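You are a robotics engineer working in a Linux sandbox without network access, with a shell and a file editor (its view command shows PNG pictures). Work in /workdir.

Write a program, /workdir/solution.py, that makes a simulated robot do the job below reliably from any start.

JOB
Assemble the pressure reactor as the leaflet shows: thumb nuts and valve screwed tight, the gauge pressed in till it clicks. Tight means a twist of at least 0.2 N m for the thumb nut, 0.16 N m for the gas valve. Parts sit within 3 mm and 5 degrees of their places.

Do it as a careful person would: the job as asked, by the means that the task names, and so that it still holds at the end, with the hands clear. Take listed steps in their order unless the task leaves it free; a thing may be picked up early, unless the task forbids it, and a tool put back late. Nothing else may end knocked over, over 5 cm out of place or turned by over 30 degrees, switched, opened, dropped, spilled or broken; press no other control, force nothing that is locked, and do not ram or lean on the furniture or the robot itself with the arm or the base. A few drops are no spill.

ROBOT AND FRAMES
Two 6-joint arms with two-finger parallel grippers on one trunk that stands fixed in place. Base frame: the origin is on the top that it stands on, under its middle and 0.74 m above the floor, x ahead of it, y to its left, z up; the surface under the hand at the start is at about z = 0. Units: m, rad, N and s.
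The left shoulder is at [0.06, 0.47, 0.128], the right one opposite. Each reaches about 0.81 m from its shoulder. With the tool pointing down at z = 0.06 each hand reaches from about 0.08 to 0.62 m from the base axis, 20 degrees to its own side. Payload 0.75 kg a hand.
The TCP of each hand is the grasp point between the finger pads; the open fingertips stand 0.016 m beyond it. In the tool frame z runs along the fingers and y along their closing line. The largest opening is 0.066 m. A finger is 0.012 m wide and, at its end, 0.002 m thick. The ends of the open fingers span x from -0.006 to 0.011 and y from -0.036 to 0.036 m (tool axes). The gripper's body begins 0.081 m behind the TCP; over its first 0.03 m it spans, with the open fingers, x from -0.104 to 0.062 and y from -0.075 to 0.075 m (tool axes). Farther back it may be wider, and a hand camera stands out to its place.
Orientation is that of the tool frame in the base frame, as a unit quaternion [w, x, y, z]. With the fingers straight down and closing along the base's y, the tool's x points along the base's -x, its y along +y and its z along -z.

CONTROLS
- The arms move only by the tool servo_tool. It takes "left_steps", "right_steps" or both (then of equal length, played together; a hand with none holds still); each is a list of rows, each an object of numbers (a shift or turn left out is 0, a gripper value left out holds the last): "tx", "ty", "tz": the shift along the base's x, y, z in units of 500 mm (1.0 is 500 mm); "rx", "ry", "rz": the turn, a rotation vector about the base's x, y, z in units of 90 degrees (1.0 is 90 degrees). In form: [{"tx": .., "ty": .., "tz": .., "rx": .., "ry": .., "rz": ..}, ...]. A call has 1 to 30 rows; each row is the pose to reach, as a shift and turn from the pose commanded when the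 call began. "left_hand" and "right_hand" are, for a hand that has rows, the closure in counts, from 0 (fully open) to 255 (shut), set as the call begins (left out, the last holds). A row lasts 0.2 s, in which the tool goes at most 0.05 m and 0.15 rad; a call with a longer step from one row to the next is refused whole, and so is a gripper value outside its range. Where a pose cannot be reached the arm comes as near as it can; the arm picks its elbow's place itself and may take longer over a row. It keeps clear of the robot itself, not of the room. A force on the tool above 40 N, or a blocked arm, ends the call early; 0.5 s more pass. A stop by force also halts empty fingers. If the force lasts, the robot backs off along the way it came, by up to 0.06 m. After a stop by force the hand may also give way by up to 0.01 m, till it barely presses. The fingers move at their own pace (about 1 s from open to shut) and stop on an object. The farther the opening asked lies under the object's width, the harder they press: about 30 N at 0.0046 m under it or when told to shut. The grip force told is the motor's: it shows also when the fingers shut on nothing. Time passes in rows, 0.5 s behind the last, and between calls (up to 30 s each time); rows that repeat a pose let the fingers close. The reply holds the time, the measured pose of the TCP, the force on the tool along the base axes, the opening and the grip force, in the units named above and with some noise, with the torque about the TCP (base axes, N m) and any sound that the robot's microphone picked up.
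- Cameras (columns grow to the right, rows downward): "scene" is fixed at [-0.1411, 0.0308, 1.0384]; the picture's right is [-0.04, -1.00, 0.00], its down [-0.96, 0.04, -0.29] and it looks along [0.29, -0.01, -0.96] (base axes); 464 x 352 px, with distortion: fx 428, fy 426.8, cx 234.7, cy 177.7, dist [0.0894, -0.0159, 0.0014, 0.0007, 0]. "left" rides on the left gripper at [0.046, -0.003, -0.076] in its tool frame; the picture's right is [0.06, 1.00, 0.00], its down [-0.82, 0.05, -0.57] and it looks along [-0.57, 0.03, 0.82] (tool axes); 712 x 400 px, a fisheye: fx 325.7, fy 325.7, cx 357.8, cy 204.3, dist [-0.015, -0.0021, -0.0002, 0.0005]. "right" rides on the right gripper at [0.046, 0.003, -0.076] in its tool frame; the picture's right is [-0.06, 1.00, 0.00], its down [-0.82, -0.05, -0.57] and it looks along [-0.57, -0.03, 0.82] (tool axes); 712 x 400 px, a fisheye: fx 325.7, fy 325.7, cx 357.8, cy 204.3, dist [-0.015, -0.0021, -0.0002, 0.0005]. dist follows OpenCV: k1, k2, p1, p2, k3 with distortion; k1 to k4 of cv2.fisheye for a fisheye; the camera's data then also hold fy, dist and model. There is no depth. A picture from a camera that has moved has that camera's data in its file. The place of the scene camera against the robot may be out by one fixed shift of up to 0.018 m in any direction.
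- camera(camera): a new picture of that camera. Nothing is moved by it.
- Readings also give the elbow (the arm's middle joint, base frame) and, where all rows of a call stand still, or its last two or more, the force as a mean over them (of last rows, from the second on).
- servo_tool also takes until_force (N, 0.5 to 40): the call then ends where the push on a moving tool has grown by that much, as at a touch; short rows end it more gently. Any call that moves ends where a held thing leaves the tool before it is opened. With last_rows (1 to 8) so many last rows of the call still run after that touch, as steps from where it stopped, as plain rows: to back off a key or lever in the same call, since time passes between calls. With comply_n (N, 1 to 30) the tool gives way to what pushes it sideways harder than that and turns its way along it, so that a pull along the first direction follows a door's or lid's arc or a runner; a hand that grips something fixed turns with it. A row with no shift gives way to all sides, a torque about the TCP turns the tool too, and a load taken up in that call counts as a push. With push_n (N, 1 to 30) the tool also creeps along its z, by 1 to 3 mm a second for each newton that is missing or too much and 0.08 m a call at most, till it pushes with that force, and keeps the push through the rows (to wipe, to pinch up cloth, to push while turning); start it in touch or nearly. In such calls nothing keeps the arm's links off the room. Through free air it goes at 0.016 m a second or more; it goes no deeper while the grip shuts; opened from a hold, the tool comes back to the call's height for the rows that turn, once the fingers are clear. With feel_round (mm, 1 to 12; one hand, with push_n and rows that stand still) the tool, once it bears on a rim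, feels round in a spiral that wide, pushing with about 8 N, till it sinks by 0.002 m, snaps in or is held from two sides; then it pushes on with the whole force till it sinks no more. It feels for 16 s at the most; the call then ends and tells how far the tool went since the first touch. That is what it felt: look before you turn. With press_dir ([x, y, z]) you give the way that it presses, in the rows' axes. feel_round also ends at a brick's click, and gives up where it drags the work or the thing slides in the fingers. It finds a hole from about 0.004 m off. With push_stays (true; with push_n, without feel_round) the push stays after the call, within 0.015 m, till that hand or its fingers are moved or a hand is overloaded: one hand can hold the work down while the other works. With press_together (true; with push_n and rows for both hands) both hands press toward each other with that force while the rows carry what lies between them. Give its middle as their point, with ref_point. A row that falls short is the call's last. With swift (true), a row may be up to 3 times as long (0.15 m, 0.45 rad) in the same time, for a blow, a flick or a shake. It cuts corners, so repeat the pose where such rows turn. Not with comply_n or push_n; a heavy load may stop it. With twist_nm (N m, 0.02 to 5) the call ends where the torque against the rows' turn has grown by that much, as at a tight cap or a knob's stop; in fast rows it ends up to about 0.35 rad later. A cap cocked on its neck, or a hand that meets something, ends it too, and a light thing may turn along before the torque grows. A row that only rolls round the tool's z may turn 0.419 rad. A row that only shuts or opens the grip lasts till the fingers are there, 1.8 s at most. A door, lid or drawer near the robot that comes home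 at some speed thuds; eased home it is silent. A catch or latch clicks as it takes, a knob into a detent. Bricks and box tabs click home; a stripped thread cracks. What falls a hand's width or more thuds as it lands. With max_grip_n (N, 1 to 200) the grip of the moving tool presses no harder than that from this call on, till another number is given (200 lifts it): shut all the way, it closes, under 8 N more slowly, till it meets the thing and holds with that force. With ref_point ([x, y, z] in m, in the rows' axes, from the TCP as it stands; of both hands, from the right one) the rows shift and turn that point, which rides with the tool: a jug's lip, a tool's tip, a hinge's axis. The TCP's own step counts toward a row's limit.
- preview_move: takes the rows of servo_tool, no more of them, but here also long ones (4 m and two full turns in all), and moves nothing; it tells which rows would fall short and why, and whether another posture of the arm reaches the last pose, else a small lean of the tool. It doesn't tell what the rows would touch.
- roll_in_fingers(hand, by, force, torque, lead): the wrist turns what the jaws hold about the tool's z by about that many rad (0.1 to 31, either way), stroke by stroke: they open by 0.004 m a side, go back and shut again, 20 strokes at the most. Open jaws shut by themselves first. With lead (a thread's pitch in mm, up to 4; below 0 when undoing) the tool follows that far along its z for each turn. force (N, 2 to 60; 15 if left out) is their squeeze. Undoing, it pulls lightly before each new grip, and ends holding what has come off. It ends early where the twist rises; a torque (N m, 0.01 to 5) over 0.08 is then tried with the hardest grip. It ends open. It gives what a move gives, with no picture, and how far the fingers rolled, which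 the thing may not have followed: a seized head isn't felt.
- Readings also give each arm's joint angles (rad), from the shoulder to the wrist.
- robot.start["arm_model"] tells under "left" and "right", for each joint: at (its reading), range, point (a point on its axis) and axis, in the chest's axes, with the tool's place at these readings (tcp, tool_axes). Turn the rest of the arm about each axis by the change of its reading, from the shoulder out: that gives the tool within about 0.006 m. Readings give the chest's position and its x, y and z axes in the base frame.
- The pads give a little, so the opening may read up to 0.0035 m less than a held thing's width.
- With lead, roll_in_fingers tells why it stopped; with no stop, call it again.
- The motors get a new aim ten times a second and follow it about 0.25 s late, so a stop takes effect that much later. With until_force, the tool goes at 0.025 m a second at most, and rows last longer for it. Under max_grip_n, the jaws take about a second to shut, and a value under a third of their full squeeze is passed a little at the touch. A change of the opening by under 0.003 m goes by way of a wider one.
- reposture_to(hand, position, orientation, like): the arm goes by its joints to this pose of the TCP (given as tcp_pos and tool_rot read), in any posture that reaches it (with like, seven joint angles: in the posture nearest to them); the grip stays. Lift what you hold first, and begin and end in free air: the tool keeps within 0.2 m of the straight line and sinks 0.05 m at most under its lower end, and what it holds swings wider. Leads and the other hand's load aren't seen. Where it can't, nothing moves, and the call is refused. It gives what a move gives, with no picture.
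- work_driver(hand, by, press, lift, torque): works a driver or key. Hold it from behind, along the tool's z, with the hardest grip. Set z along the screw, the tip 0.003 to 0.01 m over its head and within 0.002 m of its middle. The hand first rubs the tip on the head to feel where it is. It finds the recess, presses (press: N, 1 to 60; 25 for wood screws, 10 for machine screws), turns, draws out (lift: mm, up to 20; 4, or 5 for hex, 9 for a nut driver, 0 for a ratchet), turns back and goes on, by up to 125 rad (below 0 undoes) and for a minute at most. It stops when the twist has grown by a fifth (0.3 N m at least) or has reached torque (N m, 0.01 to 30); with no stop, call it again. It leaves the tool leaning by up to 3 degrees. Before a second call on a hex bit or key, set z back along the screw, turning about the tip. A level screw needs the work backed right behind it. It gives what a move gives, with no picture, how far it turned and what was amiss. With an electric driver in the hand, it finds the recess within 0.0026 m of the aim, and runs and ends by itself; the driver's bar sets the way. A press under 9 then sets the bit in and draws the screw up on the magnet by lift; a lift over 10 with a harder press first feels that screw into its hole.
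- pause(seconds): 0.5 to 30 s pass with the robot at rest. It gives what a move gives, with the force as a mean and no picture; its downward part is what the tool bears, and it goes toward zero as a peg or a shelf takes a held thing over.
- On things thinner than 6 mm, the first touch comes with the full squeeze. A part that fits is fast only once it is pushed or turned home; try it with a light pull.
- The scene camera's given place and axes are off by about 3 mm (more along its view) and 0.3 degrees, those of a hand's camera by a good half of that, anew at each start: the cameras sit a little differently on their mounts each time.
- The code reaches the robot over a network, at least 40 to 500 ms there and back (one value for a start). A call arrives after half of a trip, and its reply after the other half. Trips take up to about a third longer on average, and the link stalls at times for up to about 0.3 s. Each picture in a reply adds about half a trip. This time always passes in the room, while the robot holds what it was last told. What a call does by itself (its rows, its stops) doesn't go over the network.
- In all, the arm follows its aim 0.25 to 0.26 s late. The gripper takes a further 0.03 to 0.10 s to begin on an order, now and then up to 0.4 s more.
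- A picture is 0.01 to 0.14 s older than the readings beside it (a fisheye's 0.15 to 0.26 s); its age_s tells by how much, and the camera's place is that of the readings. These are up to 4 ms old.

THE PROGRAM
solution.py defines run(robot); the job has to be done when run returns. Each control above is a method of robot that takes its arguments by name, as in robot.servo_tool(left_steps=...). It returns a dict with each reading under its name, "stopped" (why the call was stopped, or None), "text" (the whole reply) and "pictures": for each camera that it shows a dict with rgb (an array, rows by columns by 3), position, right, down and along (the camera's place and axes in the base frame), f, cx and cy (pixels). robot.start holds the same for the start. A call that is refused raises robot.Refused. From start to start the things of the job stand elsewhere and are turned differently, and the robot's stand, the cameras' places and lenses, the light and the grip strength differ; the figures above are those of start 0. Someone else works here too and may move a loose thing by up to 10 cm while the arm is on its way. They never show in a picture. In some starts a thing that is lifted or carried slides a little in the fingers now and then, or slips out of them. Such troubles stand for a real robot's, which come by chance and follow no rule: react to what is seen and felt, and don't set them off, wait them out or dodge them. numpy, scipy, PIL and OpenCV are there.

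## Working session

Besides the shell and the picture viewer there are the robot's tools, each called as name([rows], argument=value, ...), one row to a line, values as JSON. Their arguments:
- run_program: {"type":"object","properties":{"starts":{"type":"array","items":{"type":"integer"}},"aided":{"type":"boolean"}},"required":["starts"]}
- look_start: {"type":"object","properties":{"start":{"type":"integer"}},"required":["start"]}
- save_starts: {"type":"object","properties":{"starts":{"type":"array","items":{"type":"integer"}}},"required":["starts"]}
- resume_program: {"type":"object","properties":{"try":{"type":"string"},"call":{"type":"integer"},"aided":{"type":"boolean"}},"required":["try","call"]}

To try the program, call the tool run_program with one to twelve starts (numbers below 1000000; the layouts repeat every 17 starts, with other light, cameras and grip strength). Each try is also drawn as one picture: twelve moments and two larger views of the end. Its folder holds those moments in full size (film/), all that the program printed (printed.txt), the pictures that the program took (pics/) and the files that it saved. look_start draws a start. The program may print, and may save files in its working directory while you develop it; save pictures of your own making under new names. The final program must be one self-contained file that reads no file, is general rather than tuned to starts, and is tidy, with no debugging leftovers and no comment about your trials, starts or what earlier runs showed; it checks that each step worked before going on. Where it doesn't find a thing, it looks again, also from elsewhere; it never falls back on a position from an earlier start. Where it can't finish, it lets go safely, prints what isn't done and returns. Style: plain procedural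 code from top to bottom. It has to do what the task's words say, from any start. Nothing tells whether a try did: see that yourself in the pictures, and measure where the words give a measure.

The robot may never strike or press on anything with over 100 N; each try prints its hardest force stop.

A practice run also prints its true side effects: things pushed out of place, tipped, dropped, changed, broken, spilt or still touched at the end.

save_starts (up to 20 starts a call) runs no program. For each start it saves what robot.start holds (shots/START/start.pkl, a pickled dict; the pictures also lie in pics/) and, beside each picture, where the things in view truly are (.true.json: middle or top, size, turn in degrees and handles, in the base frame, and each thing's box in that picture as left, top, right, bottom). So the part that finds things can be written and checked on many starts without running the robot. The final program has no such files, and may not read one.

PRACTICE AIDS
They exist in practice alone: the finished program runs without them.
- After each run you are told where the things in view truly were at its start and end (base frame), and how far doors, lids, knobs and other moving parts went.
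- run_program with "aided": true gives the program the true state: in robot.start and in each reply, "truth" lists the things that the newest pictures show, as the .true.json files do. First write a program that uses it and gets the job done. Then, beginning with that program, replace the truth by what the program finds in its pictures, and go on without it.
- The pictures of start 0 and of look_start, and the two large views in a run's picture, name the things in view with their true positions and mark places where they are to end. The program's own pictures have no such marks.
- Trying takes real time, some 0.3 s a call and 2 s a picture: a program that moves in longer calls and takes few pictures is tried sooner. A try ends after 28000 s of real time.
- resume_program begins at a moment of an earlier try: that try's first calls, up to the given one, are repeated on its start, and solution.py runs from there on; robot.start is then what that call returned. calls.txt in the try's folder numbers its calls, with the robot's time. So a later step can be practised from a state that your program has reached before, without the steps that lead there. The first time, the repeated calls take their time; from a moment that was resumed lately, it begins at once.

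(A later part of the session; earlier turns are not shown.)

run_program(starts=[224,225,226,227,228,229,230,231,232,233,234,235])

```text
start 224: the program ran to its end; ended at 1696 s after 933 calls; force stops 0; side effects: none; picture: runs/051_start224/film.png
truly, at the start (base frame, m): white liner middle [0.225, 0.3, 0.046], turned -64.0 degrees; liner lid middle [0.454, 0.258, 0.008], turned -37.0 degrees; red gasket middle [0.25, 0.14, 0.029], turned -90.0 degrees; reactor head middle [0.36, 0.14, 0.041], turned -90.0 degrees; thumb nut middle [0.22, 0.043, 0.016], turned 39.0 degrees; thumb nut middle [0.29, -0.361, 0.028], turned 62.0 degrees; thumb nut middle [0.141, -0.126, 0.016], turned 29.0 degrees; thumb nut middle [0.455, -0.332, 0.016], turned -164.0 degrees; gas valve middle [0.125, -0.211, 0.02], turned 146.0 degrees; pressure gauge middle [0.385, -0.247, 0.038], turned 22.0 degrees; parts board middle [0.315, 0.14, 0.016], turned -90.0 degrees; leaflet middle [0.584, -0.14, 0.133], turned -90.0 degrees; parts board middle [0.249, -0.28, 0.012], turned -114.0 degrees
truly, at the end (base frame, m): reactor head middle [0.334, -0.06, 0.139], turned 180.0 degrees; thumb nut middle [0.306, -0.031, 0.142], turned -6.0 degrees; thumb nut middle [0.364, -0.031, 0.142], turned 84.0 degrees; thumb nut middle [0.306, -0.089, 0.142], turned -17.0 degrees; thumb nut middle [0.364, -0.089, 0.142], turned -165.0 degrees; gas valve middle [0.341, -0.063, 0.18], turned -23.0 degrees; pressure gauge middle [0.334, -0.06, 0.236], turned -90.0 degrees; parts board middle [0.249, -0.28, 0.012], turned -114.0 degrees; yellow sample tube middle [0.307, -0.565, 0.101], turned -90.0 degrees; parts board middle [0.315, 0.14, 0.016], turned -90.0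 degrees; green sample tube middle [0.359, -0.565, 0.101], turned -90.0 degrees; red sample tube middle [0.411, -0.565, 0.101], turned -90.0 degrees; blue sample tube middle [0.463, -0.565, 0.101], turned -90.0 degrees; tube holder middle [0.385, -0.565, 0.026], turned -90.0 degrees
The reactor is assembled.

start 225: the program ran to its end; ended at 1513 s after 904 calls; force stops 0; side effects: none; picture: runs/051_start225/film.png
truly, at the start (base frame, m): white liner middle [0.379, 0.097, 0.046], turned -11.0 degrees; liner lid middle [0.057, 0.295, 0.008], turned 80.0 degrees; red gasket middle [0.165, 0.272, 0.029], turned -84.0 degrees; reactor head middle [0.275, 0.284, 0.041], turned -84.0 degrees; thumb nut middle [0.187, -0.017, 0.016], turned -78.0 degrees; thumb nut middle [0.1, -0.01, 0.016], turned 83.0 degrees; thumb nut middle [0.344, -0.221, 0.016], turned -156.0 degrees; thumb nut middle [0.2, -0.084, 0.028], turned -131.0 degrees; gas valve middle [0.36, 0.028, 0.03], turned -113.0 degrees; pressure gauge middle [0.159, 0.083, 0.038], turned -10.0 degrees; parts board middle [0.265, -0.11, 0.012], turned -90.0 degrees; parts board middle [0.23, 0.279, 0.016], turned -84.0 degrees; leaflet middle [0.522, 0.004, 0.133], turned -90.0 degrees; green sample tube middle [0.309, -0.415, 0.101], turned -90.0 degrees; yellow sample tube middle [0.257, -0.415, 0.101], turned -90.0 degrees; red sample tube middle [0.361, -0.415, 0.101], turned -90.0 degrees
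truly, at the end (base frame, m): reactor head middle [0.285, 0.09, 0.139], turned -90.0 degrees; thumb nut middle [0.256, 0.119, 0.142], turned -92.0 degrees; thumb nut middle [0.314, 0.119, 0.142], turned 85.0 degrees; thumb nut middle [0.256, 0.061, 0.142], turned -126.0 degrees; thumb nut middle [0.314, 0.061, 0.142], turned -120.0 degrees; gas valve middle [0.286, 0.082, 0.18], turned -81.0 degrees; pressure gauge middle [0.285, 0.09, 0.236], turned -89.0 degrees; yellow sample tube middle [0.257, -0.415, 0.101], turned -90.0 degrees; green sample tube middle [0.309, -0.415, 0.101], turned -90.0 degrees; parts board middle [0.23, 0.279, 0.016], turned -84.0 degrees; blue sample tube middle [0.413, -0.415, 0.101], turned -90.0 degrees; tube holder middle [0.335, -0.415, 0.026], turned -90.0 degrees; parts board middle [0.265, -0.11, 0.012], turned -90.0 degrees
The reactor is assembled.

start 226: the program ran to its end; ended at 1875 s after 1037 calls; force stops 0; side effects: none; picture: runs/051_start226/film.png
truly, at the start (base frame, m): white liner middle [0.464, 0.234, 0.046], turned 25.0 degrees; liner lid middle [0.132, 0.091, 0.008], turned 98.0 degrees; red gasket middle [0.226, 0.169, 0.029], turned -85.0 degrees; reactor head middle [0.336, 0.178, 0.041], turned -85.0 degrees; thumb nut middle [0.297, -0.293, 0.016], turned -8.0 degrees; thumb nut middle [0.249, -0.118, 0.016], turned 41.0 degrees; thumb nut middle [0.142, 0.055, 0.016], turned -165.0 degrees; thumb nut middle [0.109, -0.254, 0.016], turned 8.0 degrees; gas valve middle [0.358, -0.05, 0.03], turned 160.0 degrees; pressure gauge middle [0.252, -0.187, 0.05], turned -137.0 degrees; parts board middle [0.291, 0.174, 0.016], turned -85.0 degrees; parts board middle [0.265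, -0.21, 0.012], turned -90.0 degrees; leaflet middle [0.534, -0.09, 0.133], turned -90.0 degrees
truly, at the end (base frame, m): reactor head middle [0.285, -0.009, 0.139], turned -90.0 degrees; thumb nut middle [0.314, -0.039, 0.142], turned -10.0 degrees; thumb nut middle [0.256, -0.039, 0.142], turned 24.0 degrees; thumb nut middle [0.256, 0.019, 0.142], turned -165.0 degrees; thumb nut middle [0.314, 0.019, 0.142], turned -101.0 degrees; gas valve middle [0.293, -0.01, 0.18], turned -5.0 degrees; pressure gauge middle [0.285, -0.009, 0.236], turned -90.0 degrees; yellow sample tube middle [0.257, -0.515, 0.101], turned -90.0 degrees; green sample tube middle [0.309, -0.515, 0.101], turned -90.0 degrees; parts board middle [0.265, -0.21, 0.012], turned -90.0 degrees; parts board middle [0.291, 0.175, 0.016], turned -85.0 degrees; red sample tube middle [0.361, -0.515, 0.101], turned -90.0 degrees; blue sample tube middle [0.413, -0.515, 0.101], turned -90.0 degrees; tube holder middle [0.335, -0.515, 0.026], turned -90.0 degrees
The reactor is assembled.

start 227: the program ran to its end; ended at 1537 s after 939 calls; force stops 0; side effects: none; picture: runs/051_start227/film.png
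truly, at the start (base frame, m): white liner middle [0.413, 0.19, 0.046], turned -85.0 degrees; liner lid middle [0.093, -0.063, 0.008], turned -161.0 degrees; red gasket middle [0.149, 0.139, 0.029], turned -88.0 degrees; reactor head middle [0.259, 0.142, 0.041], turned -88.0 degrees; thumb nut middle [0.354, -0.014, 0.016], turned 145.0 degrees; thumb nut middle [0.06, -0.314, 0.016], turned -107.0 degrees; thumb nut middle [0.181, -0.138, 0.016], turned 18.0 degrees; thumb nut middle [0.147, -0.235, 0.028], turned -97.0 degrees; gas valve middle [0.129, -0.016, 0.03], turned 110.0 degrees; pressure gauge middle [0.065, -0.209, 0.038], turned -131.0 degrees; leaflet middle [0.484, -0.14, 0.133], turned -90.0 degrees; parts board middle [0.214, 0.141, 0.016], turned -88.0 degrees; parts board middle [0.227, -0.214, 0.012], turned -86.0 degrees
truly, at the end (base frame, m): reactor head middle [0.235, -0.061, 0.139], turned 180.0 degrees; thumb nut middle [0.206, -0.031, 0.142], turned 144.0 degrees; thumb nut middle [0.264, -0.089, 0.142], turned -152.0 degrees; thumb nut middle [0.206, -0.089, 0.142], turned 79.0 degrees; thumb nut middle [0.264, -0.031, 0.142], turned -113.0 degrees; gas valve middle [0.236, -0.068, 0.18], turned -79.0 degrees; pressure gauge middle [0.235, -0.061, 0.236], turned -90.0 degrees; parts board middle [0.227, -0.214, 0.012], turned -86.0 degrees; yellow sample tube middle [0.207, -0.565, 0.101], turned -90.0 degrees; parts board middle [0.214, 0.141, 0.016], turned -88.0 degrees; green sample tube middle [0.259, -0.565, 0.101], turned -90.0 degrees; red sample tube middle [0.311, -0.565, 0.101], turned -90.0 degrees; blue sample tube middle [0.363, -0.565, 0.101], turned -90.0 degrees; tube holder middle [0.285, -0.565, 0.026], turned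 -90.0 degrees; leaflet middle [0.484, -0.14, 0.133], turned -90.0 degrees
The reactor is assembled.

start 228: the program ran to its end; ended at 1581 s after 921 calls; force stops 1, the hardest at 44 N; side effects: none; picture: runs/051_start228/film.png
truly, at the start (base frame, m): white liner middle [0.326, 0.353, 0.046], turned 154.0 degrees; liner lid middle [0.315, 0.257, 0.008], turned -111.0 degrees; red gasket middle [0.18, 0.099, 0.029], turned -78.0 degrees; reactor head middle [0.288, 0.122, 0.041], turned -78.0 degrees; thumb nut middle [0.4, -0.292, 0.016], turned 157.0 degrees; thumb nut middle [0.118, -0.194, 0.016], turned 57.0 degrees; thumb nut middle [0.402, -0.112, 0.016], turned 118.0 degrees; thumb nut middle [0.162, -0.04, 0.016], turned 73.0 degrees; gas valve middle [0.336, -0.392, 0.03], turned -155.0 degrees; pressure gauge middle [0.106, -0.255, 0.038], turned -53.0 degrees; parts board middle [0.244, 0.113, 0.016], turned -78.0 degrees; parts board middle [0.265, -0.26, 0.012], turned -90.0 degrees; leaflet middle [0.534, -0.14, 0.133], turned -90.0 degrees; green sample tube middle [0.309, -0.565, 0.101], turned -90.0 degrees; yellow sample tube middle [0.257, -0.565, 0.101], turned -90.0 degrees; red sample tube middle [0.361, -0.565, 0.101], turned -90.0 degrees
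truly, at the end (base frame, m): reactor head middle [0.286, -0.06, 0.139], turned 180.0 degrees; thumb nut middle [0.314, -0.089, 0.142], turned 169.0 degrees; thumb nut middle [0.256, -0.031, 0.142], turned 25.0 degrees; thumb nut middle [0.314, -0.031, 0.142], turned 129.0 degrees; thumb nut middle [0.256, -0.089, 0.142], turned 25.0 degrees; gas valve middle [0.287, -0.068, 0.18], turned -84.0 degrees; pressure gauge middle [0.286, -0.06, 0.236], turned -87.0 degrees; parts board middle [0.265, -0.26, 0.012], turned -90.0 degrees; yellow sample tube middle [0.257, -0.565, 0.101], turned -90.0 degrees; parts board middle [0.244, 0.113, 0.016], turned -78.0 degrees; green sample tube middle [0.309, -0.565, 0.101], turned -90.0 degrees; red sample tube middle [0.361, -0.565, 0.101], turned -90.0 degrees; blue sample tube middle [0.413, -0.565, 0.101], turned -90.0 degrees; tube holder middle [0.335, -0.565, 0.026], turned -90.0 degrees; leaflet middle [0.534, -0.14, 0.133], turned -90.0 degrees
Setback: the valve slipped out.
The reactor is assembled.

start 229: the program ran to its end; ended at 1560 s after 943 calls; force stops 0; side effects: none; picture: runs/051_start229/film.png
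truly, at the start (base frame, m): white liner middle [0.344, 0.298, 0.046], turned 75.0 degrees; liner lid middle [0.106, 0.323, 0.008], turned -150.0 degrees; red gasket middle [0.222, 0.168, 0.029], turned -96.0 degrees; reactor head middle [0.332, 0.155, 0.041], turned -96.0 degrees; thumb nut middle [0.155, 0.022, 0.016], turned -81.0 degrees; thumb nut middle [0.257, -0.118, 0.012], turned 73.0 degrees; thumb nut middle [0.099, -0.266, 0.016], turned 13.0 degrees; thumb nut middle [0.151, -0.118, 0.016], turned 77.0 degrees; gas valve middle [0.207, -0.179, 0.042], turned -49.0 degrees; pressure gauge middle [0.214, -0.301, 0.038], turned 171.0 degrees; parts board middle [0.287, 0.16, 0.016], turned -96.0 degrees; parts board middle [0.253, -0.236, 0.012], turned -104.0 degrees; leaflet middle [0.52, -0.027, 0.133], turned -91.0 degrees
truly, at the end (base frame, m): reactor head middle [0.285, -0.01, 0.139], turned -1.0 degrees; thumb nut middle [0.256, -0.039, 0.142], turned -127.0 degrees; thumb nut middle [0.256, 0.019, 0.142], turned 41.0 degrees; thumb nut middle [0.314, 0.019, 0.142], turned -109.0 degrees; thumb nut middle [0.314, -0.039, 0.142], turned 46.0 degrees; gas valve middle [0.288, -0.017, 0.18], turned -66.0 degrees; pressure gauge middle [0.285, -0.01, 0.236], turned -90.0 degrees; yellow sample tube middle [0.257, -0.515, 0.101], turned -90.0 degrees; parts board middle [0.253, -0.236, 0.012], turned -104.0 degrees; green sample tube middle [0.309, -0.515, 0.101], turned -90.0 degrees; red sample tube middle [0.361, -0.515, 0.101], turned -90.0 degrees; parts board middle [0.287, 0.16, 0.016], turned -96.0 degrees; blue sample tube middle [0.413, -0.515, 0.101], turned -90.0 degrees; tube holder middle [0.335, -0.515, 0.026], turned -90.0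 degrees
The reactor is assembled.

start 230: the program ran to its end; ended at 1649 s after 933 calls; force stops 0; side effects: none; picture: runs/051_start230/film.png
truly, at the start (base frame, m): white liner middle [0.479, 0.374, 0.046], turned -167.0 degrees; liner lid middle [0.067, 0.311, 0.008], turned 95.0 degrees; red gasket middle [0.156, 0.133, 0.029], turned -79.0 degrees; reactor head middle [0.264, 0.154, 0.041], turned -79.0 degrees; thumb nut middle [0.043, -0.164, 0.016], turned -116.0 degrees; thumb nut middle [0.409, -0.16, 0.016], turned -78.0 degrees; thumb nut middle [0.309, -0.228, 0.013], turned -84.0 degrees; thumb nut middle [0.109, -0.169, 0.028], turned 75.0 degrees; gas valve middle [0.021, -0.249, 0.013], turned 103.0 degrees; pressure gauge middle [0.228, -0.315, 0.038], turned 10.0 degrees; parts board middle [0.219, 0.146, 0.016], turned -79.0 degrees; parts board middle [0.176, -0.194, 0.012], turned -84.0 degrees; leaflet middle [0.534, -0.09, 0.133], turned -90.0 degrees; green sample tube middle [0.309, -0.515, 0.101], turned -90.0 degrees; yellow sample tube middle [0.257, -0.515, 0.101], turned -90.0 degrees; red sample tube middle [0.361, -0.515, 0.101], turned -90.0 degrees
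truly, at the end (base frame, m): reactor head middle [0.284, -0.01, 0.139], turned 0.0 degrees; thumb nut middle [0.314, -0.039, 0.142], turned -179.0 degrees; thumb nut middle [0.314, 0.019, 0.142], turned -36.0 degrees; thumb nut middle [0.256, 0.019, 0.142], turned -173.0 degrees; thumb nut middle [0.256, -0.039, 0.142], turned 47.0 degrees; gas valve middle [0.285, -0.018, 0.18], turned -83.0 degrees; pressure gauge middle [0.284, -0.01, 0.236], turned -91.0 degrees; yellow sample tube middle [0.257, -0.515, 0.101], turned -90.0 degrees; parts board middle [0.176, -0.194, 0.012], turned -84.0 degrees; green sample tube middle [0.309, -0.515, 0.101], turned -90.0 degrees; parts board middle [0.219, 0.146, 0.016], turned -79.0 degrees; red sample tube middle [0.361, -0.515, 0.101], turned -90.0 degrees; blue sample tube middle [0.413, -0.515, 0.101], turned -90.0 degrees; tube holder middle [0.335, -0.515, 0.026], turned -90.0 degrees
The reactor is assembled.

start 231: the program ran to its end; ended at 1626 s after 930 calls; force stops 0; side effects: none; picture: runs/051_start231/film.png
truly, at the start (base frame, m): white liner middle [0.371, 0.047, 0.046], turned -99.0 degrees; liner lid middle [0.131, 0.321, 0.008], turned 113.0 degrees; red gasket middle [0.1, 0.155, 0.029], turned -100.0 degrees; reactor head middle [0.208, 0.136, 0.041], turned -100.0 degrees; thumb nut middle [0.308, -0.136, 0.016], turned 45.0 degrees; thumb nut middle [0.231, -0.304, 0.028], turned 64.0 degrees; thumb nut middle [0.258, 0.014, 0.016], turned -91.0 degrees; thumb nut middle [0.394, -0.086, 0.016], turned -49.0 degrees; gas valve middle [0.237, -0.179, 0.03], turned -83.0 degrees; pressure gauge middle [0.33, -0.361, 0.038], turned 98.0 degrees; leaflet middle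 [0.534, -0.14, 0.133], turned -90.0 degrees; parts board middle [0.164, 0.144, 0.016], turned -100.0 degrees; parts board middle [0.131, -0.237, 0.012], turned -99.0 degrees; green sample tube middle [0.309, -0.565, 0.101], turned -90.0 degrees; red sample tube middle [0.361, -0.565, 0.101], turned -90.0 degrees; yellow sample tube middle [0.257, -0.565, 0.101], turned -90.0 degrees
truly, at the end (base frame, m): reactor head middle [0.285, -0.059, 0.139], turned 180.0 degrees; thumb nut middle [0.314, -0.089, 0.142], turned 28.0 degrees; thumb nut middle [0.314, -0.031, 0.142], turned -51.0 degrees; thumb nut middle [0.256, -0.031, 0.142], turned -105.0 degrees; thumb nut middle [0.256, -0.089, 0.142], turned -34.0 degrees; gas valve middle [0.287, -0.067, 0.18], turned -74.0 degrees; pressure gauge middle [0.285, -0.059, 0.236], turned -88.0 degrees; parts board middle [0.131, -0.237, 0.012], turned -99.0 degrees; parts board middle [0.164, 0.144, 0.016], turned -100.0 degrees; yellow sample tube middle [0.257, -0.565, 0.101], turned -90.0 degrees; green sample tube middle [0.309, -0.565, 0.101], turned -90.0 degrees; red sample tube middle [0.361, -0.565, 0.101], turned -90.0 degrees; blue sample tube middle [0.413, -0.565, 0.101], turned -90.0 degrees; tube holder middle [0.335, -0.565, 0.026], turned -90.0 degrees; leaflet middle [0.534, -0.14, 0.133], turned -90.0 degrees
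The reactor is assembled.

start 232: the program ran to its end; ended at 1556 s after 979 calls; force stops 0; side effects: none; picture: runs/051_start232/film.png
truly, at the start (base frame, m): white liner middle [0.331, 0.109, 0.046], turned -81.0 degrees; liner lid middle [0.079, 0.063, 0.008], turned 64.0 degrees; red gasket middle [0.205, 0.296, 0.029], turned -101.0 degrees; reactor head middle [0.312, 0.274, 0.041], turned -101.0 degrees; thumb nut middle [0.167, -0.273, 0.016], turned -163.0 degrees; thumb nut middle [0.063, -0.226, 0.013], turned 88.0 degrees; thumb nut middle [0.073, -0.113, 0.016], turned -119.0 degrees; thumb nut middle [0.309, -0.044, 0.012], turned 75.0 degrees; gas valve middle [0.237, -0.202, 0.042], turned -73.0 degrees; pressure gauge middle [0.077, -0.042, 0.038], turned 70.0 degrees; leaflet middle [0.473, -0.046, 0.133], turned -90.0 degrees; parts board middle [0.193, -0.171, 0.012], turned -92.0 degrees; parts board middle [0.268, 0.283, 0.016], turned -101.0 degrees; red sample tube middle [0.311, -0.465, 0.101], turned -90.0 degrees; blue sample tube middle [0.363, -0.465, 0.101], turned -90.0 degrees; green sample tube middle [0.259, -0.465, 0.101], turned -90.0 degrees
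truly, at the end (base frame, m): reactor head middle [0.236, 0.04, 0.139], turned -90.0 degrees; thumb nut middle [0.264, 0.069, 0.142], turned 136.0 degrees; thumb nut middle [0.264, 0.011, 0.142], turned -32.0 degrees; thumb nut middle [0.206, 0.069, 0.142], turned 136.0 degrees; thumb nut middle [0.206, 0.011, 0.142], turned 160.0 degrees; gas valve middle [0.241, 0.046, 0.18], turned 54.0 degrees; pressure gauge middle [0.236, 0.04, 0.236], turned -89.0 degrees; yellow sample tube middle [0.207, -0.465, 0.101], turned -90.0 degrees; green sample tube middle [0.259, -0.465, 0.101], turned -90.0 degrees; red sample tube middle [0.311, -0.465, 0.101], turned -90.0 degrees; parts board middle [0.268, 0.283, 0.016], turned -102.0 degrees; parts board middle [0.193, -0.171, 0.012], turned -92.0 degrees; blue sample tube middle [0.363, -0.465, 0.101], turned -90.0 degrees; tube holder middle [0.285, -0.465, 0.026], turned -90.0 degrees; leaflet middle [0.473, -0.046, 0.133], turned -90.0 degrees
The reactor is assembled.

start 233: the program ran to its end; ended at 1606 s after 1012 calls; force stops 0; side effects: none; picture: runs/051_start233/film.png
truly, at the start (base frame, m): white liner middle [0.204, 0.322, 0.046], turned 60.0 degrees; liner lid middle [0.295, 0.303, 0.008], turned -131.0 degrees; red gasket middle [0.111, 0.176, 0.029], turned -85.0 degrees; reactor head middle [0.221, 0.185, 0.041], turned -85.0 degrees; thumb nut middle [0.233, -0.317, 0.016], turned 178.0 degrees; thumb nut middle [0.351, -0.202, 0.016], turned -121.0 degrees; thumb nut middle [0.318, -0.054, 0.016], turned -25.0 degrees; thumb nut middle [0.309, -0.118, 0.016], turned -88.0 degrees; gas valve middle [0.046, -0.084, 0.03], turned 68.0 degrees; pressure gauge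 middle [0.296, 0.129, 0.022], turned 125.0 degrees; red sample tube middle [0.311, -0.515, 0.101], turned -90.0 degrees; green sample tube middle [0.259, -0.517, 0.101], turned -90.0 degrees; blue sample tube middle [0.363, -0.515, 0.101], turned -90.0 degrees; yellow sample tube middle [0.207, -0.515, 0.101], turned -90.0 degrees; tube holder middle [0.285, -0.515, 0.026], turned -90.0 degrees; parts board middle [0.176, 0.182, 0.016], turned -85.0 degrees
truly, at the end (base frame, m): reactor head middle [0.235, -0.009, 0.139], turned -91.0 degrees; thumb nut middle [0.206, -0.039, 0.142], turned -180.0 degrees; thumb nut middle [0.264, -0.039, 0.142], turned -138.0 degrees; thumb nut middle [0.206, 0.019, 0.142], turned -24.0 degrees; thumb nut middle [0.264, 0.019, 0.142], turned -107.0 degrees; gas valve middle [0.243, -0.01, 0.18], turned -3.0 degrees; pressure gauge middle [0.235, -0.009, 0.236], turned -89.0 degrees; yellow sample tube middle [0.207, -0.515, 0.101], turned -90.0 degrees; parts board middle [0.2, -0.235, 0.012], turned -95.0 degrees; green sample tube middle [0.259, -0.517, 0.101], turned -90.0 degrees; parts board middle [0.176, 0.182, 0.016], turned -85.0 degrees; red sample tube middle [0.311, -0.515, 0.101], turned -90.0 degrees; blue sample tube middle [0.363, -0.515, 0.101], turned -90.0 degrees; tube holder middle [0.285, -0.515, 0.026], turned -90.0 degrees; leaflet middle [0.484, -0.09, 0.133], turned -90.0 degrees
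The reactor is assembled.

start 234: the program ran to its end; ended at 1646 s after 1030 calls; force stops 0; side effects: none; picture: runs/051_start234/film.png
truly, at the start (base frame, m): white liner middle [0.507, 0.189, 0.046], turned -171.0 degrees; liner lid middle [0.3, 0.355, 0.008], turned 93.0 degrees; red gasket middle [0.253, 0.158, 0.029], turned -95.0 degrees; reactor head middle [0.363, 0.148, 0.041], turned -95.0 degrees; thumb nut middle [0.197, 0.013, 0.016], turned -50.0 degrees; thumb nut middle [0.315, 0.033, 0.016], turned -130.0 degrees; thumb nut middle [0.363, 0.037, 0.016], turned -49.0 degrees; thumb nut middle [0.412, -0.041, 0.016], turned 45.0 degrees; gas valve middle [0.176, -0.169, 0.042], turned 87.0 degrees; pressure gauge middle [0.443, -0.138, 0.038], turned -154.0 degrees; parts board middle [0.318, 0.152, 0.016], turned -95.0 degrees; leaflet middle [0.584, -0.14, 0.133], turned -90.0 degrees; parts board middle [0.171, -0.238, 0.012], turned -114.0 degrees
truly, at the end (base frame, m): reactor head middle [0.335, -0.06, 0.139], turned 180.0 degrees; thumb nut middle [0.364, -0.089, 0.142], turned -111.0 degrees; thumb nut middle [0.306, -0.031, 0.142], turned -146.0 degrees; thumb nut middle [0.306, -0.089, 0.142], turned -74.0 degrees; thumb nut middle [0.364, -0.031, 0.142], turned 27.0 degrees; gas valve middle [0.335, -0.068, 0.18], turned -84.0 degrees; pressure gauge middle [0.335, -0.06, 0.236], turned -89.0 degrees; parts board middle [0.171, -0.238, 0.012], turned -114.0 degrees; parts board middle [0.318, 0.152, 0.016], turned -95.0 degrees; yellow sample tube middle [0.307, -0.565, 0.101], turned -90.0 degrees; green sample tube middle [0.359, -0.565, 0.101], turned -90.0 degrees; red sample tube middle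 [0.411, -0.565, 0.101], turned -90.0 degrees; tube holder middle [0.385, -0.565, 0.026], turned -90.0 degrees; blue sample tube middle [0.463, -0.565, 0.101], turned -90.0 degrees
The reactor is assembled.

start 235: the program ran to its end; ended at 1841 s after 983 calls; force stops 0; side effects: none; picture: runs/051_start235/film.png
truly, at the start (base frame, m): white liner middle [0.218, 0.326, 0.046], turned -33.0 degrees; liner lid middle [0.392, 0.235, 0.008], turned 104.0 degrees; red gasket middle [0.125, 0.186, 0.029], turned -105.0 degrees; reactor head middle [0.231, 0.158, 0.041], turned -105.0 degrees; thumb nut middle [0.25, -0.235, 0.028], turned 24.0 degrees; thumb nut middle [0.197, -0.369, 0.016], turned 137.0 degrees; thumb nut middle [0.142, -0.162, 0.016], turned 142.0 degrees; thumb nut middle [0.356, -0.143, 0.016], turned -176.0 degrees; gas valve middle [0.145, 0.031, 0.03], turned -74.0 degrees; pressure gauge middle [0.019, -0.338, 0.031], turned 152.0 degrees; leaflet middle [0.484, -0.14, 0.133], turned -90.0 degrees; parts board middle [0.188, 0.169, 0.016], turned -105.0 degrees; parts board middle [0.209, -0.265, 0.012], turned -91.0 degrees
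truly, at the end (base frame, m): reactor head middle [0.235, -0.06, 0.139], turned -91.0 degrees; thumb nut middle [0.264, -0.031, 0.142], turned 20.0 degrees; thumb nut middle [0.206, -0.031, 0.142], turned 149.0 degrees; thumb nut middle [0.264, -0.089, 0.142], turned 109.0 degrees; thumb nut middle [0.206, -0.089, 0.142], turned 167.0 degrees; gas valve middle [0.238, -0.067, 0.18], turned -66.0 degrees; pressure gauge middle [0.235, -0.06, 0.236], turned -91.0 degrees; parts board middle [0.209, -0.265, 0.012], turned -91.0 degrees; parts board middle [0.188, 0.169, 0.016], turned -105.0 degrees; yellow sample tube middle [0.207, -0.565, 0.101], turned -90.0 degrees; green sample tube middle [0.259, -0.565, 0.101], turned -90.0 degrees; red sample tube middle [0.311, -0.565, 0.101], turned -90.0 degrees; blue sample tube middle [0.363, -0.565, 0.101], turned -90.0 degrees; tube holder middle [0.285, -0.565, 0.026], turned -90.0 degrees; leaflet middle [0.484, -0.14, 0.133], turned -90.0 degrees
The reactor is assembled.
```

```bash
cd /workdir && ls runs/051_start228 && head -5 runs/051_start228/calls.txt | cut -c1-250 && grep -n -i "stop\|thud\|crack\|click" runs/051_start228/calls.txt | cut -c1-260 | head -40; grep -il "crack" runs/051*/calls.txt; ls runs/051_start228/pics | wc -l
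```

```text
calls.txt
film
film.png
pics
printed.txt
solution.py
1 0.9 s reposture_to
2 3.6 s servo_tool
3 4.5 s reposture_to
4 10.8 s servo_tool
5 11.0 s camera
314
```

View /workdir/runs/051_start228/film.png

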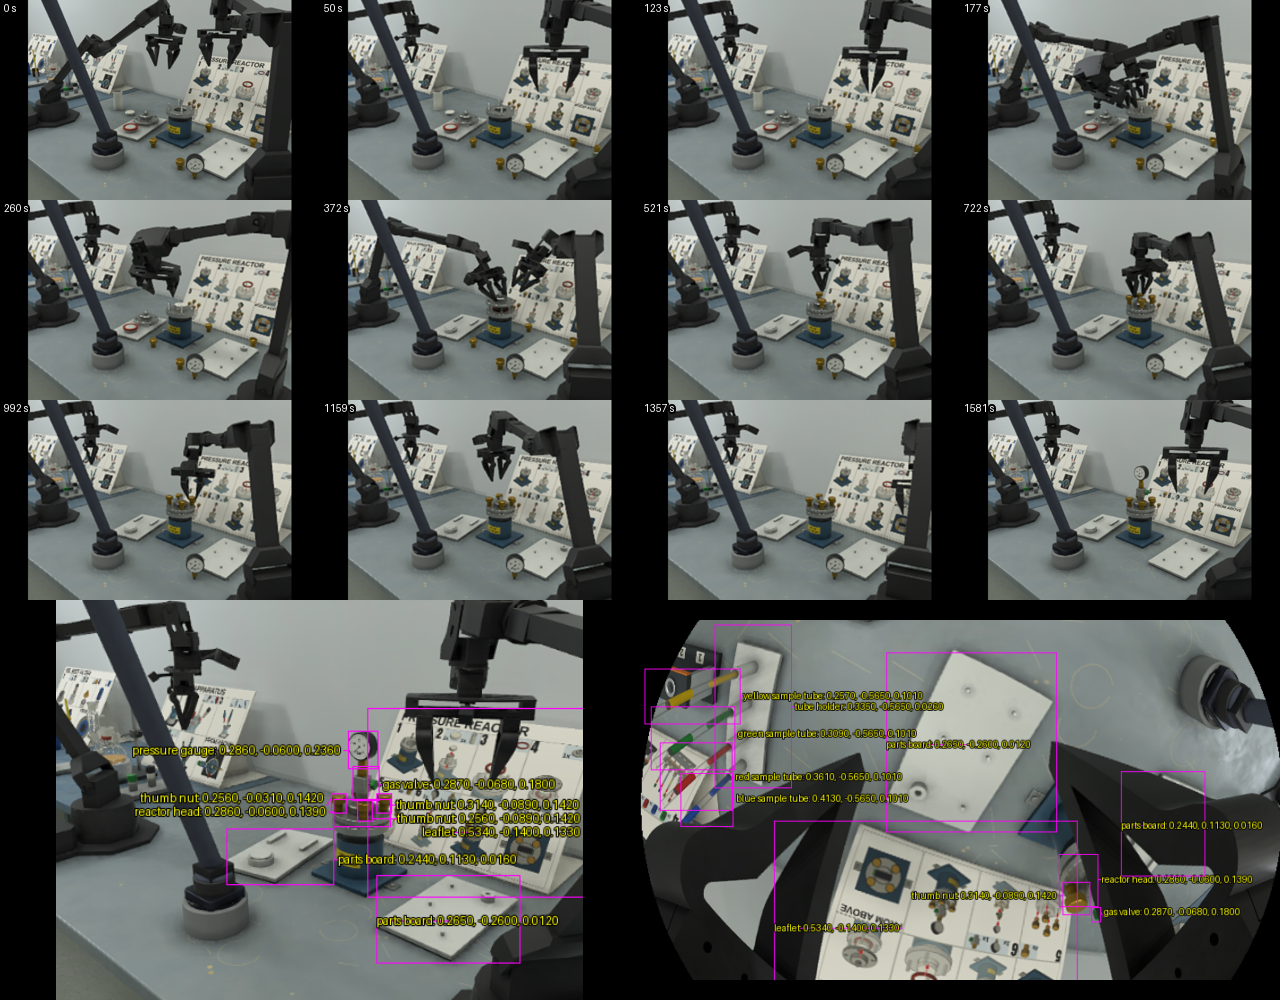

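```bash
cd /workdir && cat src/k_handle.py src/l_screw.py src/m_main.py
```

```text
# ---------------------------------------------------------------- picking and placing

SEATED, BARE_REACTOR = {}, SHAPES["reactor"]


def all_but(*things):
    return [other for other in THINGS.values() if not any(other is thing for thing in things)]


def on_seat(name):
    """Whether a part was last on the upright line on which it belongs."""
    return name in THINGS and norm((THINGS[name]["pose"] - seat_of(name))[:2, 3]) < 12 * MM


def confirm(thing, views):
    """Corrects a resting thing's pose by new pictures; a setback if they don't show it there."""
    trial = body(thing["kind"], thing["pose"], resting_doubt(thing["pose"], 4 * MM))
    fit_widely(trial, views, [4, 3, 2.5, 2, 1.5, 1.2, 1.2, 1.2], all_but(thing))
    if trial["match"] < 0.42:
        thing["lost"] = True
        raise Setback(f"the {thing['kind']} isn't where it was")
    thing["pose"] = trial["pose"]


def grip(h, width):
    """Shuts the fingers; tells whether they hold something that wide."""
    set_fingers(h, 0)
    return -5 * MM < OPENING[h] - width < 4 * MM


def back_off(h, far=0.045):
    """Draws the hand back along its fingers, or as much of that as the arm can."""
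    for share in (1, 0.6, 0.3):
        T = tool(h) @ shift(0, 0, -share * far)
        if not np.isnan(reading(h, T)).any():
            return glide(h, T, touching=True)
    return False


def let_go(h):
    if HELD[h]:
        HELD[h].pop("grasp")
    HELD[h], LOAD[h] = None, 0.0
    set_fingers(h, OPENING[h] + PLAY + 2 * MM)
    back_off(h)


def pick(name, grasp):
    """Looks at a part, takes it with a grasp and lifts it."""
    thing, h = THINGS[name], str(grasp["hand"])
    TRIED[name].append(thing["pose"] @ grasp["tool"])
    make_way(h)
    before = grasp["tool"] @ shift(0, 0, -0.045)
    coming = dict(pose=thing["pose"] @ before @ MOUNT[h])
    views = look_at(h, points_of(thing), solids_of(all_but(thing)), (0.16, 0.2, 0.25), (35, 50, 65), [coming])
    if views:
        confirm(thing, views)
    travel(h, reading(h, thing["pose"] @ before), **jaws(h, grasp["opening"]))
    confirm(thing, views + [photograph(h)])
    settle(h, thing["pose"] @ before, 2 * MM, 4 * MM)
    T = thing["pose"] @ grasp["tool"]
    settle(h, T, 1 * MM, 1 * MM)
    if norm(np.array(STATE["reply"][h + "_contact_force"])) > 12:
        ease_off(h)
    if (np.abs((inverse(tool(h)) @ T)[:3, 3]) > np.array([4.5, 3.5, 5.5]) * MM).any() or not grip(h, grasp["width"]):
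        set_fingers(h, grasp["opening"])
        back_off(h)
        thing["lost"] = True
        raise Setback(f"the fingers missed the {name}")
    offset = (inverse(tool(h)) @ T)[:3, 3] * [1, 0, 1]
    thing.update(grasp=shift(offset) @ inverse(grasp["tool"]), width=OPENING[h], name=name, origin=thing["pose"])
    HELD[h], LOAD[h] = thing, grasp["load"]
    glide(h, shift(0.05 * Z) @ tool(h), touching=True)
    check_hold(h)


def check_hold(h):
    if OPENING[h] < HELD[h]["width"] - 6 * MM:
        raise Setback(f"the {HELD[h]['kind']} slipped out")


def holding(h, T):
    """The tool's pose at which the thing in the hand has a pose."""
    return T @ inverse(HELD[h]["grasp"])


def put_down(h, goal):
    """Sets the thing in the hand on the bench."""
    thing = HELD[h]
    make_way(h)
    travel(h, reading(h, holding(h, shift(0.04 * Z) @ goal)))
    check_hold(h)
    thing["doubt"] = [0.02] * 3 + [2 * MM] * 3
    fit([thing], [photograph(h)], [3, 2, 1.5, 1.2], all_but(thing))
    thing["grasp"] = inverse(tool(h)) @ thing["pose"]
    settle(h, holding(h, shift(6 * MM * Z) @ goal), 2 * MM, 3 * MM)
    glide(h, holding(h, shift(-2.5 * MM * Z) @ goal), 3 * MM, touching=True)
    thing["lost"] = True
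    let_go(h)


def dislodge(name):
    """Moves a part that can't be grasped where it lies out into the open."""
    h, T, press, way = plan_shove(name)
    make_way(h)
    travel(h, reading(h, T @ shift(0, 0, -0.045)), **jaws(h, 2 * MM))
    THINGS[name]["lost"] = True
    settle(h, T)
    if glide(h, shift(-press * Z) @ T, 3 * MM, touching=True):
        glide(h, shift(way - press * Z) @ T, 5 * MM, touching=True)
    back_off(h)


def set_seated(name, T):
    """Makes a part, at a pose relative to its seat, one with the reactor's shape; None takes it off again."""
    THINGS.pop(name, None)
    if T is None:
        THINGS[name] = body(kind_of(name), seat_of(name) @ SEATED.pop(name))
    else:
        SEATED[name] = T
    SHAPES["reactor"] = joined(BARE_REACTOR, *[placed(SHAPES[kind_of(part)], SEATS[part] @ place) for part, place in SEATED.items()])


def side_views(h, name, count):
    """Pictures that the other hand takes of a part's seat, from the side; with a count of 0, one from where it is."""
    helper, views = OTHER[h], []
    line = apply(seat_of(name), np.outer(HEIGHTS[kind_of(name)][0] + np.arange(-8, 26, 4) * MM, Z))
    for shunned in (tool(h)[:3, 1], unit(np.cross(tool(h)[:3, 1], Z)))[:count]:
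        taken = [*views, dict(pose=shift(line[0] + shunned))]
        views += look_at(helper, line, surroundings(helper, [THINGS.get(name)]), (0.17, 0.21, 0.26), (6, 16, 28), taken)
    return [dict(view, doubt=[0.007] * 3 + [3 * MM] * 3, drift=forward(h, bent(h, view["q"][h])) @ inverse(tool(h)))
            for view in views or [photograph(helper)]]


def fit_reactor(views):
    """Finds the reactor's pose as the arm that took the last picture has it, and the other camera's places."""
    reactor = THINGS["reactor"]
    reactor.update(pose=STATE["reactor"], doubt=[0.006, 0.006, 0.012] + [3 * MM] * 3)
    fit_widely(reactor, views, [5, 4, 3, 2.5, 2, 1.5], all_but(reactor))
    if reactor["match"] < 0.35 or norm(difference(reactor["pose"], STATE["reactor"])[3:]) > 16 * MM:
        reactor["pose"] = STATE["reactor"]
        raise Setback("the reactor doesn't show well enough")


def measure(h, name, count):
    """Finds how the part in the hand and the reactor lie to each other; from two sides if it seems to have tipped."""
    reactor, part = THINGS["reactor"], HELD[h]
    views = side_views(h, name, count) + [photograph(h)]
    check_hold(h)
    fit_reactor(views)
    part["doubt"] = [0.07 if count else 0.012] * 3 + [3 * MM] * 3
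    sunk = np.vstack([AROUND, np.outer([-12, -18], Z) * MM])
    fit_widely(part, [dict(view, doubt=None) for view in views], [5, 4, 3, 2.5, 2, 2], all_but(part), sunk[:9 if count else 1])
    fit([reactor, part], views, [2, 1.5, 1.2, 1.2], all_but(reactor, part))
    seen, part["pose"] = part["pose"], tool(h) @ part["grasp"]
    if not count and tilt(inverse(part["pose"]) @ seen) > 3.3 * DEG:
        return measure(h, name, 2)
    if part["match"] < (0.62 if count and name == "gauge" else 0.35):
        raise Setback(f"the {name} doesn't sit well in the fingers")
    part.update(pose=seen, grasp=inverse(tool(h)) @ seen)


def height_of(thing):
    return (inverse(THINGS["reactor"]["pose"]) @ thing["pose"])[2, 3]


def bring(h, name):
    """Carries the part in the hand over its seat. Gives the heading that it is to have there."""
    part, (goals, rise) = HELD[h], goals_of(name)
    over, others = reading(h, holding(h, shift(rise * Z) @ goals)), surroundings(without=[part])
    tight = ease(shift(3 * MM * Z) @ goals, as_held(h), others, rise - 3 * MM, 4 * MM) - 2
    scores = np.maximum(ease(goals, as_held(h), others, rise, PLAY), tight)[:, 0] - 0.03 * norm(np.nan_to_num(over) - JOINTS[h])
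    if name == "valve":
        scores -= 0.4 * np.abs(wrap(yaw(ANY_HEADING) + 82 * DEG))
    best = np.argmax(scores)
    if not np.isfinite(scores[best]):
        raise Setback(f"the {name} can't be put in as it is held")
    travel(h, over[best])
    check_hold(h)
    return HEADINGS.get(name, ANY_HEADING)[best]


def lower(h, line, height, patience=7 * MM):
    """Lowers the part in the hand along a line in short steps, to a height or till it has stood fast for a while."""
    part, stalled = HELD[h], 0
    for _ in range(30):
        before = height_of(part)
        if before < height + 0.7 * MM or stalled > patience or STATE["clicked"]:
            return
        nudge(h, holding(h, line @ shift((before - 5 * MM) * Z)), part["grasp"][:3, 3], 2 * MM)
        check_hold(h)
        if before < HEIGHTS[part["kind"]][0] + 4 * MM:
            stalled = max(0, stalled + 2 * MM - 1.2 * (before - height_of(part)))


def lead_in(h, line):
    """Lowers the part in the hand onto its seat, and presses the gauge till it clicks. Tells whether it got there."""
    part = HELD[h]
    touch, release, _ = HEIGHTS[part["kind"]]
    STATE["clicked"] = False
    lower(h, line, touch - 5 * MM)
    if height_of(part) > touch - 3.5 * MM:
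        return False
    if part["kind"] == "gauge":
        lower(h, line, release - 8 * MM, 22 * MM)
        if STATE["clicked"]:
            return True
        glide(h, shift(max(release + 9 * MM - height_of(part), 0) * Z) @ tool(h), 4 * MM, touching=True)
        STATE["clicked"] = height_of(part) < release + 3 * MM
        return STATE["clicked"]
    if height_of(part) > release + 10 * MM:
        glide(h, shift((release + 4 * MM - height_of(part)) * Z) @ tool(h), 4 * MM, touching=True)
    lower(h, line, release, 5 * MM)
    return height_of(part) < release + 3 * MM


def lift_off(h):
    """Lifts the part in the hand straight up, clear of its seat."""
    rise = HEIGHTS[HELD[h]["kind"]][0] + 10 * MM - height_of(HELD[h])
    glide(h, shift(max(rise, 0) * Z) @ tool(h), 4 * MM, touching=True)


def insert(h, name):
    """Leads the part in the hand onto its seat with light touches, looking between them."""
    part, touch = HELD[h], HEIGHTS[kind_of(name)][0]
    heading = bring(h, name)

    def hover(height):
        settle(h, holding(h, seat_of(name) @ heading @ shift(height * Z)), 1.5 * MM, 2.5 * MM, part["grasp"][:3, 3])

    hover(touch + 16 * MM)
    measure(h, name, 2)
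    for tries in range(10):
        hover(touch + 7 * MM)
        measure(h, name, 2 * (tries % 4 == 3))
        if lead_in(h, seat_of(name) @ shift(turn(2, 2.4 * tries)[:3, 0] * 0.6 * MM * np.sqrt(max(tries - 1, 0))) @ heading):
            return ease_off(h)
        lift_off(h)
    raise Setback(f"the {name} didn't go in")


def inspect(h, name, height, count):
    """Looks at a part that should be on its seat at a height. Gives its pose relative to the seat, or None."""
    heading = turn(2, yaw(inverse(seat_of(name)) @ THINGS[name]["pose"]))
    views = side_views(h, name, count) + [photograph(h)]
    set_seated(name, shift(height * Z) @ heading)
    try:
        fit_reactor(views)
    finally:
        set_seated(name, None)
    part, heights = THINGS[name], [height, *set(HEIGHTS[kind_of(name)]) - {height}]
    trials = [body(part["kind"], seat_of(name) @ shift(z * Z) @ heading, [0.04, 0.04, 0.1] + [2 * MM] * 3) for z in heights]
    for trial in trials:
        fit([trial], [dict(view, doubt=None) for view in views], [3, 2.5, 2, 1.5, 1.2, 1.2], all_but(part))
    best = max(trials, key=lambda trial: trial["match"] + 0.05 * (trial is trials[0]))
    part.update(lost=best["match"] < (0.5 if count else 0.6), pose=best["pose"])
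    return None if part["lost"] else inverse(seat_of(name)) @ best["pose"]


def sits_right(h, name, top):
    """Looks, if need be from more sides, whether a part sits on its seat and no higher than top. If so, notes it."""
    end, crown = HEIGHTS[kind_of(name)][2], -lowest(placed(SHAPES[kind_of(name)], DOWN)) * Z
    aside, lean = (np.inf, 15) if top > end else (3 * MM, 15 if name == "liner" else 5)
    for count in (0, 2):
        T = inspect(h, name, top, count)
        if T is not None:
            foot = apply(T, crown[None])[0] - crown
            if end - 2.5 * MM < foot[2] < top + 2.5 * MM and norm(foot[:2]) < aside and tilt(T) < lean * DEG:
                set_seated(name, shift(np.clip(foot[2], end, top) * Z) @ turn(2, yaw(T)))
                return True
    return False


def fetch(name):
    """Gets a part into a hand that can put it on the reactor, by way of the bench if need be. Gives that hand."""
    for _ in range(5):
        if THINGS.get(name, dict(lost=True)).get("lost"):
            search(name)
        grasp, stopover = plan(name)
        if grasp is None:
            dislodge(name)
            continue
        pick(name, grasp)
        if stopover is None:
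            return str(grasp["hand"])
        put_down(str(grasp["hand"]), stopover)
    raise Setback(f"the {name} couldn't be turned the right way")


def put_on(name):
    """Puts a part on the reactor, lets go and checks that it sits there."""
    _, release, end = HEIGHTS[kind_of(name)]
    top = release if kind_of(name) in THREADS else end
    h = next((h for h in HANDS if HELD[h]), None)
    if not h and on_seat(name) and (name != "gauge" or STATE["clicked"]) and sits_right(STATE["hand"], name, top):
        return
    h = STATE["hand"] = h or fetch(name)
    insert(h, name)
    let_go(h)
    if not sits_right(h, name, top):
        raise Setback(f"the {name} doesn't sit right")


# ---------------------------------------------------------------- screwing

# For turning a part: the fingertips' height, how far it surely runs free (rad), and how far they rise to go back.
THREADS = dict(nut=(0.148, 36.6, 0.007), valve=(0.181, 18.0, 0.02))
TURNED = {name: 0.0 for name in PARTS}
FULL_ROLL, FINE_ROLL, PITCH, KNOB = 2.7, 0.1, 1.25 * MM, 25.2 * MM
# Twists as the wrist feels them, with about 0.03 N m of its own friction. FIRM will do where the fingers can't give more.
SNUG, FIRM, TIGHT = 0.075, 0.235, 0.27
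# The pads' middle lies beside the wrist's axis: a hold there is firmer on a knob, but serves only for short turns.
FIRM_HOLD = shift(-2 * MM, 0, 1.5 * MM)


def upright(h, tips):
    """The posture with the fingertips at a place, and the tool as near to upright as the arm's reach allows."""
    outward = tips - SHOULDER[h]
    leans = turn(2, np.arctan2(outward[1], outward[0])) @ turn(1, -np.arange(0, 14, 0.5) * DEG)
    q = reading(h, shift(tips) @ leans @ DOWN @ shift(0, 0, -0.016))
    return q[np.argmax(q[:, 2] > UPPER_BEND + 19 * DEG)]


def rolled(h, q, roll):
    """The tool's pose in a posture, with the wrist at a roll, counted clockwise."""
    return forward(h, bent(h, np.r_[q[:5], SIGN[h] * roll]))


def roll_of(h):
    return SIGN[h] * JOINTS[h][5]


def spin(h, angle, drop=0.0, **options):
    """Rolls the wrist, with the other joints eased but for a light push down."""
    start = eased(h)
    start[:5] += np.linalg.lstsq(jacobian(h, start, tool(h)[:3, 3])[:, :5], np.r_[np.zeros(5), -drop], rcond=None)[0]
    start[5] = COMMAND[h][5]
    rolls = np.linspace(0, SIGN[h] * angle, int(abs(angle) / 0.38) + 2)[1:]
    if not send(h, [*between(h, [COMMAND[h], start], 0.047)[1:], *start + np.outer(rolls, np.eye(6)[5])], **options):
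        raise Setback(f"the {h} wrist was held up")


def twist_felt(h):
    """The torque with which the work resists a clockwise turn."""
    return -np.dot(STATE["reply"][h + "_wrist_torque"], forward(h, JOINTS[h])[:3, 2])


def first_roll(h, name, q):
    """The roll at which a stroke begins: far back, and for the valve square to its flats."""
    if name != "valve":
        return -FULL_ROLL
    ahead = yaw(rolled(h, q, -FULL_ROLL) @ DOWN) - yaw(seat_of(name) @ SEATED[name])
    return -FULL_ROLL + ahead % np.pi


def stroke(h, name, torque):
    """Turns the part between the fingers as far as the wrist goes, or till it resists with the torque. Tells if it did."""
    free, step, most, centre = THREADS[kind_of(name)][1], FINE_ROLL, 0, tool(h)[:2, 3]
    while roll_of(h) < FULL_ROLL - 0.05 and norm(tool(h)[:2, 3] - centre) < 4 * MM:
        before = roll_of(h)
        spin(h, min(step, FULL_ROLL - before), 3 * MM, twist_nm=0.6)
        felt, gone = twist_felt(h), roll_of(h) - before
        TURNED[name] += gone
        height = max(SEATED[name][2, 3] - PITCH * gone / (2 * np.pi), HEIGHTS[kind_of(name)][2])
        set_seated(name, shift(height * Z) @ turn(2, yaw(SEATED[name]) - gone))
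        most = max(most, felt)
        sliding = most > FIRM and felt < most - 0.06
        if sliding or felt > (torque if TURNED[name] > free else TIGHT):
            return True
        step = FINE_ROLL if felt > 0.15 else max(free - TURNED[name], 3 * FINE_ROLL if torque == SNUG else FINE_ROLL)
    return False


def draw_up(h, tips):
    """Lifts the open fingers to a place; if they are caught, after rolling them free."""
    for angle in (0.25, -0.5, 0.5):
        if h not in IN_STEP:
            send(h, between(h, [COMMAND[h], COMMAND[h] + SIGN[h] * angle * np.eye(6)[5]], 0.047)[1:])
        if glide(h, rolled(h, upright(h, tips), roll_of(h)), touching=True):
            return


def screw(name, torque):
    """Turns a nut or the valve down, stroke by stroke, till it resists with the torque. Gives the hand that did it."""
    if name not in SEATED:
        put_on(name)
    (height, free, rise), clear = THREADS[kind_of(name)], 0.036 * Z
    tips = seat_of(name)[:3, 3] + height * Z
    h = STATE["hand"] = min(HANDS, key=lambda h: norm(SHOULDER[h] - tips))
    make_way(h)
    q = upright(h, tips + clear)
    travel(h, np.r_[q[:5], SIGN[h] * first_roll(h, name, q)], **jaws(h, KNOB + 16 * MM))
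    fit_reactor([photograph(h)])
    tips = (seat_of(name) @ shift(height * Z))[:3, 3]
    try:
        for _ in range(16):
            q, hold = upright(h, tips), FIRM_HOLD if name in NUTS and TURNED[name] > free else np.eye(4)
            settle(h, rolled(h, q, roll_of(h)) @ hold, 1.2 * MM, 1.5 * MM, 0.016 * Z)
            if not grip(h, KNOB):
                set_seated(name, None)
                raise Setback(f"the fingers missed the {name}")
            tight = stroke(h, name, torque)
            if TURNED[name] < free:
                tips[:2] += np.clip(0.5 * ((tool(h) @ shift(0.016 * Z))[:2, 3] - tips[:2]), -0.5 * MM, 0.5 * MM)
            ease_off(h)
            set_fingers(h, KNOB + 16 * MM)
            if tight:
                return h
            glide(h, rolled(h, upright(h, tips + rise * Z), roll_of(h)))
            spin(h, first_roll(h, name, q) - roll_of(h))
        raise Setback(f"the {name} doesn't get tight")
    finally:
        if OPENING[h] < KNOB + 10 * MM:
            ease_off(h)
            set_fingers(h, KNOB + 16 * MM)
        draw_up(h, tips + clear)


def screw_down(name, torque):
    """Screws a part to its seat, and looks whether it has gone all the way."""
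    h = screw(name, torque)
    set_seated(name, None)
    if not sits_right(h, name, HEIGHTS[kind_of(name)][2]):
        raise Setback(f"the {name} isn't down on its seat")


# ---------------------------------------------------------------- the job

def get_ready():
    take_stock(survey())


def clear_hands():
    for h in HANDS:
        make_way(h)


def recover(start_anew):
    """Opens a hand that has lost its part, and lays down a part that has slid far in the fingers, or to start anew."""
    FURNITURE.pop("unseen", None)
    call("pause", seconds=1)
    for h, thing in HELD.items():
        if thing is None:
            continue
        if h not in IN_STEP:
            get_in_step(h)
        slid = abs(OPENING[h] - thing["width"]) > 3 * MM
        engaged = on_seat(thing["name"]) and height_of(thing) < HEIGHTS[thing["kind"]][0] + 10 * MM
        if OPENING[h] < 3 * MM or (engaged and (slid or STATE["clicked"])):
            thing["lost"] = True
            let_go(h)
            continue
        if engaged:
            lift_off(h)
        if slid or start_anew:
            thing["width"] = OPENING[h]
            put_down(h, place_for(h))


def attempt(step, *arguments):
    """Does a step, and after a setback does it again from the state that things are in. Tells whether it worked."""
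    for tries in range(10):
        try:
            if tries:
                recover(tries % 2 == 0)
            step(*arguments)
            return True
        except Setback as setback:
            print(f"Setback: {setback}.")
    return False


def run(robot):
    STATE["robot"] = robot
    take_readings(robot.start)
    steps = [("finding the parts", get_ready)]
    steps += [(f"putting on the {name}", put_on, name) for name in ("liner", "lid", "gasket", "head", *NUTS)]
    steps += [(f"screwing down the {name}", screw_down, name, SNUG) for name in NUTS]
    # Three rounds, crosswise, for each nut that is drawn up slackens the others.
    steps += [(f"tightening the {name}", screw, name, TIGHT) for name in 3 * NUTS]
    steps += [("putting on the valve", put_on, "valve"), ("tightening the valve", screw_down, "valve", TIGHT),
              ("pressing in the gauge", put_on, "gauge")]
    while steps and attempt(*steps[0][1:]):
        steps.pop(0)
    if steps:
        attempt(recover, True)
    attempt(clear_hands)
    print("Not done: " + "; ".join(dict.fromkeys(step[0] for step in steps)) + "." if steps else "The reactor is assembled.")
```

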